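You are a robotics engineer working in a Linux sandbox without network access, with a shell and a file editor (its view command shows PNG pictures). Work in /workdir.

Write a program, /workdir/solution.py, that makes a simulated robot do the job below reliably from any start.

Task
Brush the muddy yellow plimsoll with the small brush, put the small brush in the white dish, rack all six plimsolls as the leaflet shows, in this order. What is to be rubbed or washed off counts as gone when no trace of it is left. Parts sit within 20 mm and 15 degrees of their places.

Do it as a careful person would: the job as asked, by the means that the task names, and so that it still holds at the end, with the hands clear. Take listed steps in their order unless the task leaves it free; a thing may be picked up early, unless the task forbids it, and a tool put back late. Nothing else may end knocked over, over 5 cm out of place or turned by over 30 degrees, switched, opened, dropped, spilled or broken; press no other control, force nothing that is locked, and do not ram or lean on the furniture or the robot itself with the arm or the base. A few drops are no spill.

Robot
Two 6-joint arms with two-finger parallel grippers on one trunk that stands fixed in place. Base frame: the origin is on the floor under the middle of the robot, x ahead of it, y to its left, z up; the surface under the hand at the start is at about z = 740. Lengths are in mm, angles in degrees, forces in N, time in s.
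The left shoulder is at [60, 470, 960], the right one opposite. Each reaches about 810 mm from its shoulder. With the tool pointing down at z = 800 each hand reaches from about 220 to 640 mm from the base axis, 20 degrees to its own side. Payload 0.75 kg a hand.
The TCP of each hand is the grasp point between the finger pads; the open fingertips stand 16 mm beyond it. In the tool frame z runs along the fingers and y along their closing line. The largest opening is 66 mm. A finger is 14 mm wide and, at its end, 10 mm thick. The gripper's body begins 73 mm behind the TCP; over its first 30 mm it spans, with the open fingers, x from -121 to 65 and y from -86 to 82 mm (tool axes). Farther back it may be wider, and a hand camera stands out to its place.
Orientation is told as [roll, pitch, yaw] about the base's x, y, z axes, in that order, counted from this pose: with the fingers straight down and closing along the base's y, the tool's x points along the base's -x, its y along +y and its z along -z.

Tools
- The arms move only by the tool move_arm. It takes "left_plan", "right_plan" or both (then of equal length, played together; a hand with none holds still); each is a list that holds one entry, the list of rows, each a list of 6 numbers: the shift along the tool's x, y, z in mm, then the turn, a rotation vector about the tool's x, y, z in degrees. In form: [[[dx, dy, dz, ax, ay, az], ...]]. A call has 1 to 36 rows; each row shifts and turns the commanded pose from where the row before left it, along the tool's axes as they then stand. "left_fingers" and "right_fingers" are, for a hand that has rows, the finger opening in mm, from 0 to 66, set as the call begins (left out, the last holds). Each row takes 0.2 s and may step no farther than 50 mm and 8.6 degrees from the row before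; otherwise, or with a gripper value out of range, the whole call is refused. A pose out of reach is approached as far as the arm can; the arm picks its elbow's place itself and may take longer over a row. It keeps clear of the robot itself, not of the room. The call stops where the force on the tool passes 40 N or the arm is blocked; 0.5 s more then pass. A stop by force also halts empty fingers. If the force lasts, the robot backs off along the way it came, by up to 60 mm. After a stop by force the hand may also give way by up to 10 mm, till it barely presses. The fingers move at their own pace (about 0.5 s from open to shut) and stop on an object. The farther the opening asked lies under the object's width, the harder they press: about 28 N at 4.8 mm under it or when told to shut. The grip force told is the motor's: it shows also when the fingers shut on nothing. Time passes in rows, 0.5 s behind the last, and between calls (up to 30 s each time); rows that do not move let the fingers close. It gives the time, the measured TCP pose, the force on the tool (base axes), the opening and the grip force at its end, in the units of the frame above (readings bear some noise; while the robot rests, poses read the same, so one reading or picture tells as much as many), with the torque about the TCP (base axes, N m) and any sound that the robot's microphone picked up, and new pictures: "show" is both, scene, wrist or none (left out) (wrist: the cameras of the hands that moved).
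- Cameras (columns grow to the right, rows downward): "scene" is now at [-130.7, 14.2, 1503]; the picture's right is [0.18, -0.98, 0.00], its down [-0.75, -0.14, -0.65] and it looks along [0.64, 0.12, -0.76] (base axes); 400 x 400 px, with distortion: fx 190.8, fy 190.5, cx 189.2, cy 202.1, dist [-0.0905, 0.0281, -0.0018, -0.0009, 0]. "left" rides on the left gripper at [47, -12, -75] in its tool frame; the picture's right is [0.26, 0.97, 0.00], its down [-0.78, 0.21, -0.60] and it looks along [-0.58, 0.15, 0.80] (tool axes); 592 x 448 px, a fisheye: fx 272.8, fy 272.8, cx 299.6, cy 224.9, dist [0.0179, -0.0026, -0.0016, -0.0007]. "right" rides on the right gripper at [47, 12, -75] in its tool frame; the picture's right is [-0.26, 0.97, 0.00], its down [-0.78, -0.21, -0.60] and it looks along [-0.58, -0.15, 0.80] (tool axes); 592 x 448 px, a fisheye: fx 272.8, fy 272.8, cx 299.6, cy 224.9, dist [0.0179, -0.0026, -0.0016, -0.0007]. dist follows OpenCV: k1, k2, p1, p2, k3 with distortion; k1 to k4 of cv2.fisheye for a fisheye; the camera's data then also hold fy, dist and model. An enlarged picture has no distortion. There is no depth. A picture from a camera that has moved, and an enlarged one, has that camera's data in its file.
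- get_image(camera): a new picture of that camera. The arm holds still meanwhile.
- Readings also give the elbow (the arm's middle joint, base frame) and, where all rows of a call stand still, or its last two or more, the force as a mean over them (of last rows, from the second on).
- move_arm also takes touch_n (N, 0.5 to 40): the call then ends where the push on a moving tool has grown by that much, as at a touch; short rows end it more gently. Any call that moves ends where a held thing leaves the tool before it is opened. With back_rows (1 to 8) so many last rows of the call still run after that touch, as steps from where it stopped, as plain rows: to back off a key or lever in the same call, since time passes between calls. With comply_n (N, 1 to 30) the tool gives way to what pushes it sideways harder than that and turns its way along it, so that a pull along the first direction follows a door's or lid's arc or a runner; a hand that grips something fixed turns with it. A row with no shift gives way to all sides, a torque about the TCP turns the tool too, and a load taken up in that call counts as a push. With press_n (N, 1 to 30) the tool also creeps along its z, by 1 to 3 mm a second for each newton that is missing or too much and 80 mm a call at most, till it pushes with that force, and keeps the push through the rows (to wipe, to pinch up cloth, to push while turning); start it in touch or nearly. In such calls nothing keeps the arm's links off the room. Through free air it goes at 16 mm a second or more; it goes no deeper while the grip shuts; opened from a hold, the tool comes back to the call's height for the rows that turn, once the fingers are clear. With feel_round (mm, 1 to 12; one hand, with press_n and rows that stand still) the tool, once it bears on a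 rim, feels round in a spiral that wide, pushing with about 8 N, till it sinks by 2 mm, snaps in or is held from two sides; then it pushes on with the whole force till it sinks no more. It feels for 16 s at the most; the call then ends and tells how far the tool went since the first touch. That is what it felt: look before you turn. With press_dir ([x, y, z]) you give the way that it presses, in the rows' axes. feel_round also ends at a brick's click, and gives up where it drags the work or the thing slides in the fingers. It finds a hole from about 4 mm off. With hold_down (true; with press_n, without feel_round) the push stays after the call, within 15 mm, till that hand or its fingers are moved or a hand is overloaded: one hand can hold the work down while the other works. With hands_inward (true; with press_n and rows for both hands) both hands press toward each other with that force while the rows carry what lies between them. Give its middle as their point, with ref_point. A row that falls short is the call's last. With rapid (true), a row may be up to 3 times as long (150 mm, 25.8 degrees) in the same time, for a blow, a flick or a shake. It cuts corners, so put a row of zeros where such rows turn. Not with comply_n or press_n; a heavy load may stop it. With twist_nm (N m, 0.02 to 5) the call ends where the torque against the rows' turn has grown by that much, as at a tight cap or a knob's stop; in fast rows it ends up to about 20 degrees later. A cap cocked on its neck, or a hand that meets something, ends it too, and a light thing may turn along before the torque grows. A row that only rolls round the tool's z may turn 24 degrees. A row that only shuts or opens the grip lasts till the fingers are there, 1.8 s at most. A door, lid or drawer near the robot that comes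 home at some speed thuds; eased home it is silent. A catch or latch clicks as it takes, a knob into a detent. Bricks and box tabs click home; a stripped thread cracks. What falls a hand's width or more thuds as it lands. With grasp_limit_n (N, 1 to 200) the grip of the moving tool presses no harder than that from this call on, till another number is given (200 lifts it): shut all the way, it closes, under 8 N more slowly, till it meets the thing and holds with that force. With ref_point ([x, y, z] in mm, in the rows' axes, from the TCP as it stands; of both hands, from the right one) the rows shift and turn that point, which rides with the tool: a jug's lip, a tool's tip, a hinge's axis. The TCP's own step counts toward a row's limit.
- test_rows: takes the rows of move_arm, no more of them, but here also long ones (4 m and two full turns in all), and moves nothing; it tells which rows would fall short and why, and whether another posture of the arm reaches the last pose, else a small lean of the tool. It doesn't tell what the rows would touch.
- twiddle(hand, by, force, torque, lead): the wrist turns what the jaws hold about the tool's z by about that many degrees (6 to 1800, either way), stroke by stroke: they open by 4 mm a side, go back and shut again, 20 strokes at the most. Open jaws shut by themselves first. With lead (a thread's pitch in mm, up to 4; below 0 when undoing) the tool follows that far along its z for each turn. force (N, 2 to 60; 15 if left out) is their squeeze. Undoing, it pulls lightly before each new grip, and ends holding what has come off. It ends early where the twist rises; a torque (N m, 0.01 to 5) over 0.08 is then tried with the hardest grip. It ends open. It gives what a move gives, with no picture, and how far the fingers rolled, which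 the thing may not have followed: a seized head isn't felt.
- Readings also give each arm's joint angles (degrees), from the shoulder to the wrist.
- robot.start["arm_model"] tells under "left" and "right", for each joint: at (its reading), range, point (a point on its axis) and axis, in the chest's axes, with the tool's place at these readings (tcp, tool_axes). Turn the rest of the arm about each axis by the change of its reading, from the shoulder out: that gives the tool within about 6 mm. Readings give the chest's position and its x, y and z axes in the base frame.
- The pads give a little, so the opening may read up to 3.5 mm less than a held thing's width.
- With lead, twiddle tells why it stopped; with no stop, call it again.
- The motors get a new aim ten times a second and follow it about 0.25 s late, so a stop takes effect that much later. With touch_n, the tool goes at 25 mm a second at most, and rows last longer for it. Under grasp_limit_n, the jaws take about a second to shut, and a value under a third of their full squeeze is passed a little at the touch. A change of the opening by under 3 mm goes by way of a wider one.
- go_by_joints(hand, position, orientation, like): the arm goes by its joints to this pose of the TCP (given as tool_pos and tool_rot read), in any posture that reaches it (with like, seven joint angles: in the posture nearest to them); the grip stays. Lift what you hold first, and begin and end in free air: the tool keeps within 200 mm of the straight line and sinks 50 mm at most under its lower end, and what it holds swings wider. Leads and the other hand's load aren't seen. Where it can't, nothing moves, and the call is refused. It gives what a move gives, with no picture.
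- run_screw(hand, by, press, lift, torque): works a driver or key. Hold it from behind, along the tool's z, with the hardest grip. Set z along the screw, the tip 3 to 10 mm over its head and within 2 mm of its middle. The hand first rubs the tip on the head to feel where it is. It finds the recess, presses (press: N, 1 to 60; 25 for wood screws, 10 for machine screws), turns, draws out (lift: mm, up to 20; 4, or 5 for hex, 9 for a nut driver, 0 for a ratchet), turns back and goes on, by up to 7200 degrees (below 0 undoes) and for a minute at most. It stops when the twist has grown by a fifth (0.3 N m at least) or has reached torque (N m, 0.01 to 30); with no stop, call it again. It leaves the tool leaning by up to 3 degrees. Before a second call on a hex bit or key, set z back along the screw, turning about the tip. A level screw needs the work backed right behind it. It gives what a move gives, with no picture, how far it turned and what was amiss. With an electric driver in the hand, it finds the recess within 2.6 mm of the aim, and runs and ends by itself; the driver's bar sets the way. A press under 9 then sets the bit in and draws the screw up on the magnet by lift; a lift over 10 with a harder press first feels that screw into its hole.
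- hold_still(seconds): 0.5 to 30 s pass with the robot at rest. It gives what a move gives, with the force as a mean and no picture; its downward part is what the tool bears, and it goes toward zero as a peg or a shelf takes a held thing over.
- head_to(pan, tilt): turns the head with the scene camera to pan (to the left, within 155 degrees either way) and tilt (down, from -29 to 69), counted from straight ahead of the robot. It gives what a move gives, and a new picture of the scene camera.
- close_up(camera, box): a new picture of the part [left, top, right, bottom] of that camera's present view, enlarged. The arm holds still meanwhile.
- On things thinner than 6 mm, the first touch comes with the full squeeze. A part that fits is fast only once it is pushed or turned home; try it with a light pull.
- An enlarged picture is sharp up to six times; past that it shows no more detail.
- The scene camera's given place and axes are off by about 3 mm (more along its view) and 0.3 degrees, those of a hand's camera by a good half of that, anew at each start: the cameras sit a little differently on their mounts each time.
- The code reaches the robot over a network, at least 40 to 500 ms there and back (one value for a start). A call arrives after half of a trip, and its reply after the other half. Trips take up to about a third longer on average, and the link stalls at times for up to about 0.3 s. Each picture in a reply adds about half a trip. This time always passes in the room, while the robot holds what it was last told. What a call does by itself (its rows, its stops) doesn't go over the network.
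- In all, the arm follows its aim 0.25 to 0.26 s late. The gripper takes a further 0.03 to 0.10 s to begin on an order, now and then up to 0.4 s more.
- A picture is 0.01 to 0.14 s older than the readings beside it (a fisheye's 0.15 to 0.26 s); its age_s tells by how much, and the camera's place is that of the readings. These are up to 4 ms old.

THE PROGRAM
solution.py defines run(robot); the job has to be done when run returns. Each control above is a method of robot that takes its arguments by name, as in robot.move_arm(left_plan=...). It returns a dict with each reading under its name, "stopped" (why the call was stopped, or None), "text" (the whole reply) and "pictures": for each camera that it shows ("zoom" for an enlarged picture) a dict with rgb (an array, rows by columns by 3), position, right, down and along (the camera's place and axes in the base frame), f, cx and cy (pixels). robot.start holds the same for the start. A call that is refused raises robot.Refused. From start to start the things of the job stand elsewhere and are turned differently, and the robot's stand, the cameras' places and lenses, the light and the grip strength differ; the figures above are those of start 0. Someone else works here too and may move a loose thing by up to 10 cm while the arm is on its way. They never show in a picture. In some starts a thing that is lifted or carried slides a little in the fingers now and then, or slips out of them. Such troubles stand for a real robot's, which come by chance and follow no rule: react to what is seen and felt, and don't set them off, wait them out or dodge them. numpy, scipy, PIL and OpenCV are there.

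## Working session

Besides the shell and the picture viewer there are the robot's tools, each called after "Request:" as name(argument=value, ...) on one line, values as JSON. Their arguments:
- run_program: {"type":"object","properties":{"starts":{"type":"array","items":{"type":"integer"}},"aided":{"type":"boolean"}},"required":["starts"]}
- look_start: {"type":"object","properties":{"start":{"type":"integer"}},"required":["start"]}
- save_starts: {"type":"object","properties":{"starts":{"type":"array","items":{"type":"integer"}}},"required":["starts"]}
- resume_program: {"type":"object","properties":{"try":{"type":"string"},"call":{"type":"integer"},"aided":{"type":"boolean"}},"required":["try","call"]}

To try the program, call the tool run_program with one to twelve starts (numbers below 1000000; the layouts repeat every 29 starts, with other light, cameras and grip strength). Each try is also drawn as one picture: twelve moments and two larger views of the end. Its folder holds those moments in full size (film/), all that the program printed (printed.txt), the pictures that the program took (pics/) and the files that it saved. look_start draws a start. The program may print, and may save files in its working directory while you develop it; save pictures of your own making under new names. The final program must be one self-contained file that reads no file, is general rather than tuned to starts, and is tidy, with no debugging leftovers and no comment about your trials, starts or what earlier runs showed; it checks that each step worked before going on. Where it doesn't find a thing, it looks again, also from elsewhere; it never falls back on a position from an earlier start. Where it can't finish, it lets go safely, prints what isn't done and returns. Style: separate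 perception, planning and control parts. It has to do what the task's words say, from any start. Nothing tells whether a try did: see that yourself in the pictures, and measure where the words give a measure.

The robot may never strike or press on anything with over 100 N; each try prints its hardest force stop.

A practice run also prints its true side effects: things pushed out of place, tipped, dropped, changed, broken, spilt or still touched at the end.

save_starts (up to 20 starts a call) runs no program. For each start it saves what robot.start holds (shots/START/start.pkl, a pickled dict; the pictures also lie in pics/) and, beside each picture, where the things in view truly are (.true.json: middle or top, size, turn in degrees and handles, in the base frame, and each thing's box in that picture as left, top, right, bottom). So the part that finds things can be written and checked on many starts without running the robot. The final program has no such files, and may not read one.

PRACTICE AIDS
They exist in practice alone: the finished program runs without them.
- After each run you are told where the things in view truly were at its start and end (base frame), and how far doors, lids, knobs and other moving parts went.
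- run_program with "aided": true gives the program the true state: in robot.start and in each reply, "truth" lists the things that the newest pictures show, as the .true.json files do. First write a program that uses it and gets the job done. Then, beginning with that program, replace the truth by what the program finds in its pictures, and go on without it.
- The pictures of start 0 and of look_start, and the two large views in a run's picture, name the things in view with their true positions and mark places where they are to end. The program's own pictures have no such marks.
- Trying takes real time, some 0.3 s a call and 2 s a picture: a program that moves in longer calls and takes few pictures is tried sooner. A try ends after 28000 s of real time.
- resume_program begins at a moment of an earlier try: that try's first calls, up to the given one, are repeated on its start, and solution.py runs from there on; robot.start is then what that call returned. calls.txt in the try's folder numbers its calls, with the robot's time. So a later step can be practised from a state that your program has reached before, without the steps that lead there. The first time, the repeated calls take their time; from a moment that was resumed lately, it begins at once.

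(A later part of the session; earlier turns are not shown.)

Request:
run_program(starts=[181,182,183,184,185,186,187,188,189,190,191,192])

```text
start 181: the program ran to its end; ended at 1074 s after 395 calls; force stops 0; side effects: none; picture: runs/051_start181/film.png
truly, at the start (base frame, mm): small brush middle [513.0, -110.0, 756.0], turned -10.0 degrees; muddy yellow plimsoll middle [382.0, 115.0, 763.0], turned 158.0 degrees; dish top [466.0, -221.0, 744.0], turned -79.0 degrees; left red plimsoll middle [353.0, -109.0, 763.0], turned 4.0 degrees; right red plimsoll middle [337.0, 392.0, 763.0], turned 179.0 degrees; right yellow plimsoll middle [348.0, 269.0, 763.0], turned -168.0 degrees; left blue plimsoll middle [337.0, -1.0, 763.0], turned -171.0 degrees; right blue plimsoll middle [415.0, 522.0, 763.0], turned 14.0 degrees; white dish middle [466.0, -221.0, 748.0], turned -79.0 degrees
truly, at the end (base frame, mm): small brush middle [468.0, -222.0, 760.0], turned 11.0 degrees; muddy yellow plimsoll middle [533.0, 235.0, 825.0], turned 0.0 degrees; dish top [466.0, -221.0, 744.0], turned -79.0 degrees; left red plimsoll middle [534.0, 401.0, 825.0], turned -1.0 degrees; right red plimsoll middle [534.0, 328.0, 825.0], turned 0.0 degrees; right yellow plimsoll middle [532.0, 164.0, 825.0], turned 0.0 degrees; left blue plimsoll middle [531.0, 72.0, 825.0], turned 0.0 degrees; right blue plimsoll middle [532.0, -2.0, 825.0], turned 0.0 degrees
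trouble: the right arm stopped: stopped in row 7 (right hand): the held thing left the tool; the commanded pose is now the measured one
the brush has slipped out of the right hand
trouble: the right hand can't reach that far
The job is done.

start 182: the program ran to its end; ended at 857 s after 321 calls; force stops 0; side effects: none; picture: runs/051_start182/film.png
truly, at the start (base frame, mm): small brush middle [554.0, -137.0, 756.0], turned 9.0 degrees; muddy yellow plimsoll middle [422.0, 4.0, 763.0], turned -165.0 degrees; dish top [622.0, -379.0, 744.0], turned -108.0 degrees; left red plimsoll middle [385.0, -263.0, 763.0], turned 15.0 degrees; right red plimsoll middle [400.0, 260.0, 763.0], turned 165.0 degrees; right yellow plimsoll middle [414.0, 119.0, 763.0], turned 178.0 degrees; left blue plimsoll middle [402.0, -139.0, 763.0], turned 170.0 degrees; right blue plimsoll middle [427.0, 431.0, 763.0], turned -5.0 degrees
truly, at the end (base frame, mm): small brush middle [620.0, -378.0, 760.0], turned -17.0 degrees; muddy yellow plimsoll middle [584.0, 86.0, 825.0], turned 0.0 degrees; dish top [622.0, -379.0, 744.0], turned -108.0 degrees; left red plimsoll middle [584.0, 250.0, 825.0], turned -1.0 degrees; right red plimsoll middle [585.0, 179.0, 825.0], turned 0.0 degrees; right yellow plimsoll middle [582.0, 13.0, 825.0], turned 1.0 degrees; left blue plimsoll middle [581.0, -77.0, 825.0], turned 0.0 degrees; right blue plimsoll middle [583.0, -152.0, 825.0], turned 1.0 degrees
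trouble: not where it was: the right blue plimsoll
The job is done.

start 183: the program ran to its end; ended at 583 s after 237 calls; force stops 0; side effects: none; picture: runs/051_start183/film.png
truly, at the start (base frame, mm): small brush middle [601.0, -115.0, 756.0], turned 6.0 degrees; muddy yellow plimsoll middle [369.0, 118.0, 763.0], turned 175.0 degrees; dish top [546.0, -262.0, 744.0], turned -56.0 degrees; left red plimsoll middle [335.0, -105.0, 763.0], turned 6.0 degrees; right red plimsoll middle [338.0, 369.0, 763.0], turned -172.0 degrees; right yellow plimsoll middle [359.0, 255.0, 763.0], turned -156.0 degrees; left blue plimsoll middle [329.0, 4.0, 763.0], turned 168.0 degrees; right blue plimsoll middle [346.0, 560.0, 763.0], turned -40.0 degrees
truly, at the end (base frame, mm): small brush middle [547.0, -263.0, 760.0], turned 33.0 degrees; muddy yellow plimsoll middle [534.0, 237.0, 825.0], turned 0.0 degrees; dish top [546.0, -262.0, 744.0], turned -56.0 degrees; left red plimsoll middle [532.0, 403.0, 825.0], turned 0.0 degrees; right red plimsoll middle [535.0, 328.0, 825.0], turned 0.0 degrees; right yellow plimsoll middle [534.0, 164.0, 825.0], turned 1.0 degrees; left blue plimsoll middle [534.0, 70.0, 825.0], turned 0.0 degrees; right blue plimsoll middle [532.0, 0.0, 825.0], turned 3.0 degrees
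The job is done.

start 184: the program ran to its end; ended at 681 s after 257 calls; force stops 0; side effects: none; picture: runs/051_start184/film.png
truly, at the start (base frame, mm): small brush middle [613.0, -133.0, 756.0], turned -24.0 degrees; muddy yellow plimsoll middle [369.0, 136.0, 763.0], turned -170.0 degrees; dish top [453.0, -239.0, 744.0], turned -62.0 degrees; left red plimsoll middle [328.0, -97.0, 763.0], turned 10.0 degrees; right red plimsoll middle [374.0, 386.0, 763.0], turned -157.0 degrees; right yellow plimsoll middle [352.0, 258.0, 763.0], turned -168.0 degrees; left blue plimsoll middle [338.0, 2.0, 763.0], turned 168.0 degrees; right blue plimsoll middle [453.0, 551.0, 763.0], turned -27.0 degrees; white dish middle [453.0, -239.0, 748.0], turned -62.0 degrees; plimsoll leaflet middle [757.0, 169.0, 873.0], turned -74.0 degrees
truly, at the end (base frame, mm): small brush middle [452.0, -241.0, 760.0], turned 27.0 degrees; muddy yellow plimsoll middle [532.0, 237.0, 825.0], turned 0.0 degrees; dish top [453.0, -239.0, 744.0], turned -62.0 degrees; left red plimsoll middle [533.0, 404.0, 825.0], turned 0.0 degrees; right red plimsoll middle [532.0, 329.0, 825.0], turned 0.0 degrees; right yellow plimsoll middle [533.0, 164.0, 825.0], turned -1.0 degrees; left blue plimsoll middle [533.0, 73.0, 825.0], turned -1.0 degrees; right blue plimsoll middle [534.0, 1.0, 825.0], turned 0.0 degrees
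trouble: the right yellow plimsoll lies otherwise than was thought
The job is done.

start 185: the program ran to its end; ended at 1017 s after 326 calls; force stops 0; side effects: none; picture: runs/051_start185/film.png
truly, at the start (base frame, mm): small brush middle [571.0, -155.0, 756.0], turned -11.0 degrees; muddy yellow plimsoll middle [311.0, 79.0, 763.0], turned -179.0 degrees; dish top [496.0, -288.0, 744.0], turned -114.0 degrees; left red plimsoll middle [297.0, -205.0, 763.0], turned 3.0 degrees; right red plimsoll middle [285.0, 355.0, 763.0], turned -167.0 degrees; right yellow plimsoll middle [313.0, 198.0, 763.0], turned -161.0 degrees; left blue plimsoll middle [293.0, -37.0, 763.0], turned 179.0 degrees; right blue plimsoll middle [406.0, 460.0, 763.0], turned -15.0 degrees; white dish middle [496.0, -288.0, 748.0], turned -114.0 degrees; plimsoll leaflet middle [650.0, 179.0, 873.0], turned -84.0 degrees
truly, at the end (base frame, mm): small brush middle [496.0, -287.0, 760.0], turned 155.0 degrees; muddy yellow plimsoll middle [484.0, 186.0, 825.0], turned 0.0 degrees; dish top [496.0, -288.0, 744.0], turned -114.0 degrees; left red plimsoll middle [482.0, 352.0, 825.0], turned -1.0 degrees; right red plimsoll middle [485.0, 280.0, 825.0], turned 0.0 degrees; right yellow plimsoll middle [483.0, 114.0, 825.0], turned 0.0 degrees; left blue plimsoll middle [483.0, 21.0, 825.0], turned 0.0 degrees; right blue plimsoll middle [486.0, -51.0, 825.0], turned -2.0 degrees
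trouble: the left arm stopped: stopped in row 10 (left hand): the held thing left the tool; the commanded pose is now the measured one
the left yellow plimsoll has slipped out of the left hand
trouble: the right arm stopped: stopped in row 10 (right hand): the held thing left the tool; the commanded pose is now the measured one
the left red plimsoll has slipped out of the right hand
trouble: the left arm stopped: stopped in row 11 (left hand): the held thing left the tool; the commanded pose is now the measured one
the right yellow plimsoll has slipped out of the left hand
trouble: the right hand can't reach that far
The job is done.

start 186: the program ran to its end; ended at 798 s after 306 calls; force stops 0; side effects: none; picture: runs/051_start186/film.png
truly, at the start (base frame, mm): small brush middle [550.0, -250.0, 756.0], turned -32.0 degrees; muddy yellow plimsoll middle [304.0, 24.0, 763.0], turned 179.0 degrees; dish top [535.0, -413.0, 744.0], turned -114.0 degrees; left red plimsoll middle [298.0, -265.0, 763.0], turned 1.0 degrees; right red plimsoll middle [300.0, 219.0, 763.0], turned -169.0 degrees; right yellow plimsoll middle [321.0, 119.0, 763.0], turned -169.0 degrees; left blue plimsoll middle [294.0, -85.0, 763.0], turned -169.0 degrees; right blue plimsoll middle [326.0, 424.0, 763.0], turned -24.0 degrees; plimsoll leaflet middle [726.0, 122.0, 873.0], turned -85.0 degrees
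truly, at the end (base frame, mm): small brush middle [535.0, -412.0, 760.0], turned 157.0 degrees; muddy yellow plimsoll middle [484.0, 86.0, 825.0], turned 0.0 degrees; dish top [535.0, -413.0, 744.0], turned -114.0 degrees; left red plimsoll middle [481.0, 251.0, 825.0], turned -1.0 degrees; right red plimsoll middle [484.0, 179.0, 825.0], turned 0.0 degrees; right yellow plimsoll middle [484.0, 13.0, 825.0], turned 1.0 degrees; left blue plimsoll middle [485.0, -79.0, 825.0], turned 0.0 degrees; right blue plimsoll middle [485.0, -150.0, 825.0], turned 1.0 degrees
The job is done.

start 187: the program ran to its end; ended at 687 s after 261 calls; force stops 0; side effects: none; picture: runs/051_start187/film.png
truly, at the start (base frame, mm): small brush middle [518.0, -106.0, 756.0], turned -15.0 degrees; muddy yellow plimsoll middle [380.0, 138.0, 763.0], turned -169.0 degrees; dish top [405.0, -246.0, 744.0], turned -114.0 degrees; left red plimsoll middle [353.0, -99.0, 763.0], turned -6.0 degrees; right red plimsoll middle [361.0, 397.0, 763.0], turned 173.0 degrees; right yellow plimsoll middle [358.0, 261.0, 763.0], turned -160.0 degrees; left blue plimsoll middle [376.0, 38.0, 763.0], turned -172.0 degrees; right blue plimsoll middle [477.0, 563.0, 763.0], turned 3.0 degrees; white dish middle [405.0, -246.0, 748.0], turned -114.0 degrees
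truly, at the end (base frame, mm): small brush middle [408.0, -247.0, 760.0], turned 155.0 degrees; muddy yellow plimsoll middle [535.0, 236.0, 825.0], turned -1.0 degrees; dish top [405.0, -246.0, 744.0], turned -114.0 degrees; left red plimsoll middle [534.0, 403.0, 825.0], turned 1.0 degrees; right red plimsoll middle [534.0, 331.0, 825.0], turned 0.0 degrees; right yellow plimsoll middle [533.0, 165.0, 825.0], turned 0.0 degrees; left blue plimsoll middle [535.0, 72.0, 825.0], turned 1.0 degrees; right blue plimsoll middle [532.0, 0.0, 825.0], turned 0.0 degrees
trouble: the left arm stopped: stopped in row 10 (left hand): the held thing left the tool; the commanded pose is now the measured one
the right red plimsoll has slipped out of the left hand
The job is done.

start 188: the program ran to its end; ended at 670 s after 232 calls; force stops 0; side effects: none; picture: runs/051_start188/film.png
truly, at the start (base frame, mm): small brush middle [580.0, -142.0, 756.0], turned 1.0 degrees; muddy yellow plimsoll middle [371.0, 149.0, 763.0], turned -153.0 degrees; dish top [625.0, -245.0, 744.0], turned -81.0 degrees; left red plimsoll middle [341.0, -76.0, 763.0], turned 8.0 degrees; right red plimsoll middle [344.0, 387.0, 763.0], turned -171.0 degrees; right yellow plimsoll middle [374.0, 278.0, 763.0], turned -160.0 degrees; left blue plimsoll middle [342.0, 13.0, 763.0], turned -175.0 degrees; right blue plimsoll middle [380.0, 564.0, 763.0], turned 22.0 degrees
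truly, at the end (base frame, mm): small brush middle [625.0, -245.0, 760.0], turned 8.0 degrees; muddy yellow plimsoll middle [538.0, 237.0, 825.0], turned -1.0 degrees; dish top [625.0, -245.0, 744.0], turned -81.0 degrees; left red plimsoll middle [534.0, 402.0, 825.0], turned 0.0 degrees; right red plimsoll middle [536.0, 329.0, 825.0], turned 0.0 degrees; right yellow plimsoll middle [534.0, 164.0, 825.0], turned -1.0 degrees; left blue plimsoll middle [533.0, 72.0, 825.0], turned 1.0 degrees; right blue plimsoll middle [534.0, -2.0, 825.0], turned 1.0 degrees
The job is done.

start 189: the program ran to its end; ended at 900 s after 335 calls; force stops 0; side effects: none; picture: runs/051_start189/film.png
truly, at the start (base frame, mm): small brush middle [597.0, -163.0, 756.0], turned 3.0 degrees; muddy yellow plimsoll middle [326.0, 132.0, 763.0], turned 179.0 degrees; dish top [534.0, -265.0, 744.0], turned -98.0 degrees; left red plimsoll middle [287.0, -185.0, 763.0], turned 8.0 degrees; right red plimsoll middle [301.0, 358.0, 763.0], turned -165.0 degrees; right yellow plimsoll middle [297.0, 236.0, 763.0], turned -180.0 degrees; left blue plimsoll middle [293.0, -93.0, 763.0], turned 172.0 degrees; right blue plimsoll middle [411.0, 530.0, 763.0], turned -6.0 degrees
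truly, at the end (base frame, mm): small brush middle [535.0, -262.0, 760.0], turned -9.0 degrees; muddy yellow plimsoll middle [484.0, 185.0, 825.0], turned -1.0 degrees; dish top [534.0, -265.0, 744.0], turned -98.0 degrees; left red plimsoll middle [483.0, 352.0, 825.0], turned 0.0 degrees; right red plimsoll middle [486.0, 278.0, 825.0], turned 0.0 degrees; right yellow plimsoll middle [483.0, 112.0, 825.0], turned 0.0 degrees; left blue plimsoll middle [483.0, 21.0, 825.0], turned 0.0 degrees; right blue plimsoll middle [485.0, -51.0, 825.0], turned 1.0 degrees
trouble: the left arm stopped: stopped in row 11 (left hand): the held thing left the tool; the commanded pose is now the measured one
the left blue plimsoll has slipped out of the left hand
trouble: the left arm stopped: stopped in row 10 (left hand): the held thing left the tool; the commanded pose is now the measured one
the right blue plimsoll has slipped out of the left hand
The job is done.

start 190: the program ran to its end; ended at 797 s after 297 calls; force stops 0; side effects: none; picture: runs/051_start190/film.png
truly, at the start (base frame, mm): small brush middle [563.0, -96.0, 756.0], turned 10.0 degrees; muddy yellow plimsoll middle [376.0, 164.0, 763.0], turned 179.0 degrees; dish top [544.0, -246.0, 744.0], turned -125.0 degrees; left red plimsoll middle [339.0, -105.0, 763.0], turned -3.0 degrees; right red plimsoll middle [378.0, 424.0, 763.0], turned 180.0 degrees; right yellow plimsoll middle [338.0, 268.0, 763.0], turned -151.0 degrees; left blue plimsoll middle [333.0, 36.0, 763.0], turned 156.0 degrees; right blue plimsoll middle [452.0, 575.0, 763.0], turned 21.0 degrees; white dish middle [544.0, -246.0, 748.0], turned -125.0 degrees
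truly, at the end (base frame, mm): small brush middle [543.0, -245.0, 760.0], turned -36.0 degrees; muddy yellow plimsoll middle [534.0, 237.0, 825.0], turned 0.0 degrees; dish top [544.0, -246.0, 744.0], turned -125.0 degrees; left red plimsoll middle [533.0, 402.0, 825.0], turned 0.0 degrees; right red plimsoll middle [535.0, 332.0, 825.0], turned 0.0 degrees; right yellow plimsoll middle [531.0, 162.0, 825.0], turned -1.0 degrees; left blue plimsoll middle [533.0, 73.0, 825.0], turned 0.0 degrees; right blue plimsoll middle [530.0, -3.0, 825.0], turned 1.0 degrees
trouble: the left arm stopped: stopped in row 9 (left hand): the held thing left the tool; the commanded pose is now the measured one
the left red plimsoll has slipped out of the left hand
trouble: the right hand is held up 12 mm short of its aim
trouble: the right hand is held up 13 mm short of its aim
The job is done.

start 191: the program ran to its end; ended at 682 s after 269 calls; force stops 0; side effects: none; picture: runs/051_start191/film.png
truly, at the start (base frame, mm): small brush middle [597.0, -100.0, 756.0], turned 13.0 degrees; muddy yellow plimsoll middle [379.0, 151.0, 763.0], turned -173.0 degrees; dish top [573.0, -258.0, 744.0], turned -72.0 degrees; left red plimsoll middle [346.0, -134.0, 763.0], turned 7.0 degrees; right red plimsoll middle [327.0, 408.0, 763.0], turned -178.0 degrees; right yellow plimsoll middle [335.0, 266.0, 763.0], turned -160.0 degrees; left blue plimsoll middle [354.0, -8.0, 763.0], turned -164.0 degrees; right blue plimsoll middle [388.0, 495.0, 763.0], turned 2.0 degrees; white dish middle [573.0, -258.0, 748.0], turned -72.0 degrees
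truly, at the end (base frame, mm): small brush middle [573.0, -258.0, 760.0], turned 17.0 degrees; muddy yellow plimsoll middle [536.0, 238.0, 825.0], turned -1.0 degrees; dish top [573.0, -258.0, 744.0], turned -72.0 degrees; left red plimsoll middle [533.0, 403.0, 825.0], turned 0.0 degrees; right red plimsoll middle [536.0, 332.0, 825.0], turned 0.0 degrees; right yellow plimsoll middle [534.0, 165.0, 825.0], turned -1.0 degrees; left blue plimsoll middle [534.0, 72.0, 825.0], turned 1.0 degrees; right blue plimsoll middle [533.0, 1.0, 825.0], turned 0.0 degrees
The job is done.

start 192: the program ran to its end; ended at 869 s after 284 calls; force stops 0; side effects: none; picture: runs/051_start192/film.png
truly, at the start (base frame, mm): small brush middle [489.0, -101.0, 756.0], turned -17.0 degrees; muddy yellow plimsoll middle [383.0, 143.0, 763.0], turned 151.0 degrees; dish top [578.0, -228.0, 744.0], turned -108.0 degrees; left red plimsoll middle [334.0, -98.0, 763.0], turned 23.0 degrees; right red plimsoll middle [340.0, 363.0, 763.0], turned -171.0 degrees; right yellow plimsoll middle [354.0, 269.0, 763.0], turned -170.0 degrees; left blue plimsoll middle [356.0, 9.0, 763.0], turned 179.0 degrees; right blue plimsoll middle [369.0, 472.0, 763.0], turned 12.0 degrees; white dish middle [578.0, -228.0, 748.0], turned -108.0 degrees; plimsoll leaflet middle [752.0, 175.0, 873.0], turned -107.0 degrees
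truly, at the end (base frame, mm): small brush middle [580.0, -228.0, 760.0], turned 162.0 degrees; muddy yellow plimsoll middle [533.0, 236.0, 825.0], turned 0.0 degrees; dish top [578.0, -228.0, 744.0], turned -108.0 degrees; left red plimsoll middle [532.0, 404.0, 825.0], turned 0.0 degrees; right red plimsoll middle [533.0, 329.0, 825.0], turned 0.0 degrees; right yellow plimsoll middle [532.0, 164.0, 825.0], turned 0.0 degrees; left blue plimsoll middle [533.0, 71.0, 825.0], turned 1.0 degrees; right blue plimsoll middle [532.0, 1.0, 825.0], turned 1.0 degrees
The job is done.
```

```bash
cd /workdir; cat dev/toes2.py; python3 dev/toes2.py 51
```

```text
"""First and last hand close-up of each clean run."""
import sys, glob, json, cv2, numpy as np
tiles=[]
for d in sorted(sum((glob.glob(f'runs/{a}*') for a in sys.argv[1:]), [])):
    zs=[]
    for f in sorted(glob.glob(d+'/pics/*_zoom.json')):
        j=json.load(open(f))
        pos=j.get('position') or j.get('pos')
        if pos[2]<1300: zs.append(f.replace('.json','.png'))
    for f in (zs[:1]+zs[-1:] if zs else [None,None]):
        im=cv2.resize(cv2.imread(f),(250,250),interpolation=cv2.INTER_AREA) if f else np.zeros((250,250,3),np.uint8)
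        g=np.percentile(im,99); im=np.clip(im*(245/max(g,1)),0,255).astype(np.uint8)
        cv2.putText(im,d.split('start')[1]+f' n={len(zs)}',(4,16),0,0.5,(0,255,0),1); tiles.append(im)
while len(tiles)%6: tiles.append(tiles[0]*0)
cv2.imwrite('dev/m.png',np.vstack([np.hstack(tiles[k:k+6]) for k in range(0,len(tiles),6)]))Traceback (most recent call last):
  File "/workdir/dev/toes2.py", line 15, in <module>
    cv2.imwrite('dev/m.png',np.vstack([np.hstack(tiles[k:k+6]) for k in range(0,len(tiles),6)]))
                            ~~~~~~~~~^^^^^^^^^^^^^^^^^^^^^^^^^^^^^^^^^^^^^^^^^^^^^^^^^^^^^^^^^^
    return _nx.concatenate(arrs, 0, dtype=dtype, casting=casting)
           ~~~~~~~~~~~~~~~^^^^^^^^^^^^^^^^^^^^^^^^^^^^^^^^^^^^^^^
ValueError: need at least one array to concatenate
```

View /workdir/dev/m.png

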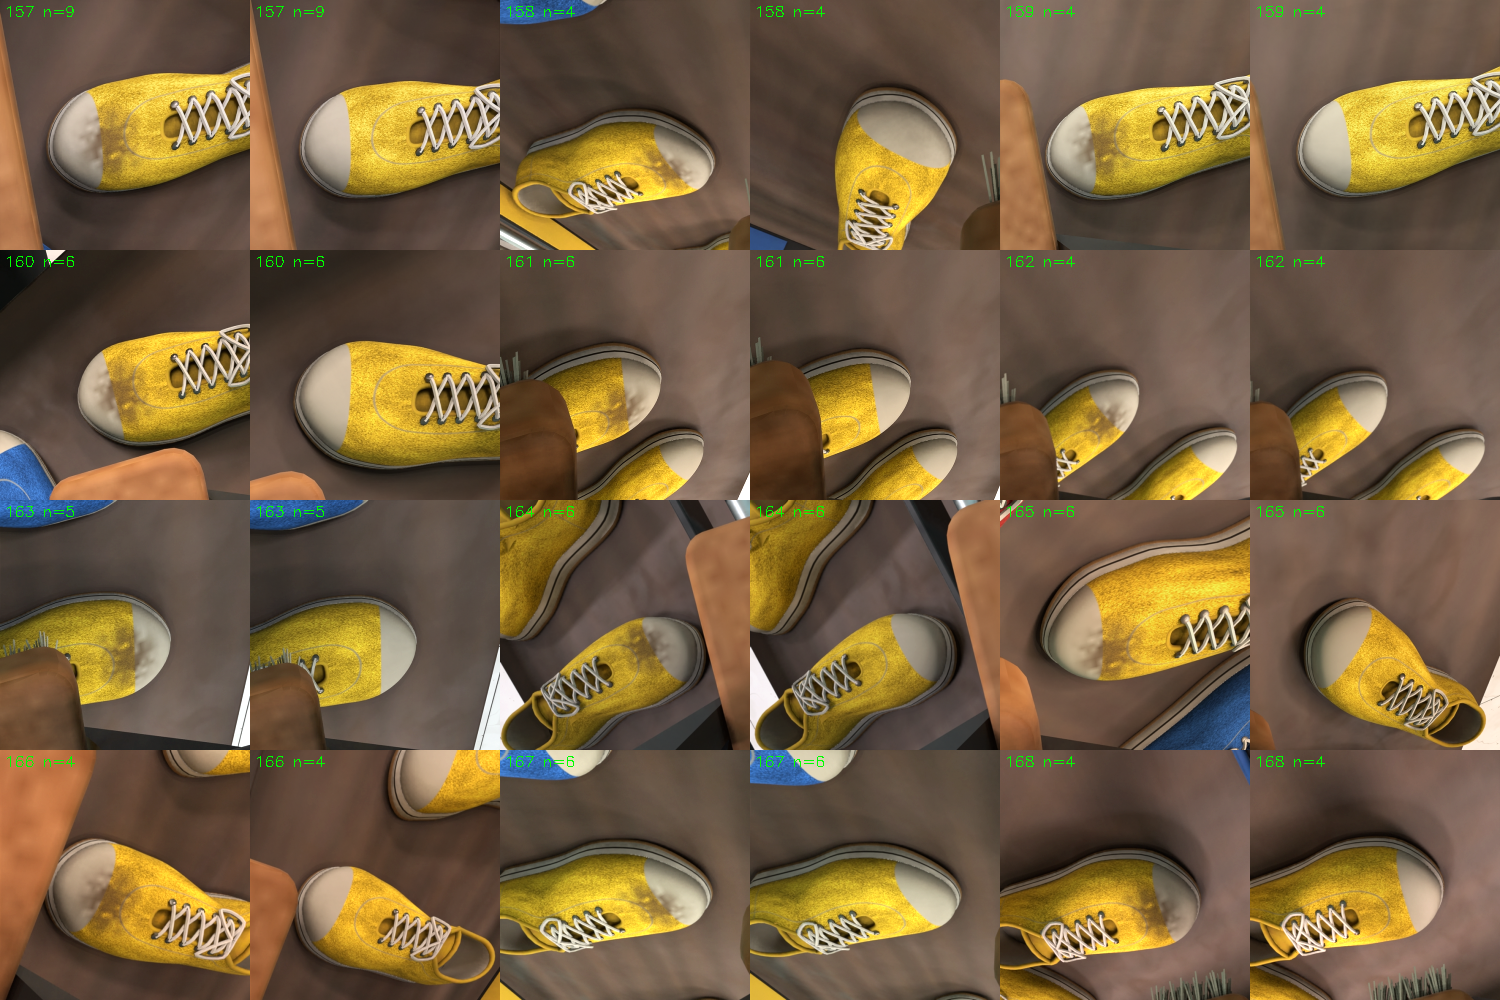

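```bash
cd /workdir; python3 dev/toes2.py 051 && ls -l dev/m.png
```

```text
-rw-r--r-- 1 agent agent 2010840 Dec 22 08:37 dev/m.png
```

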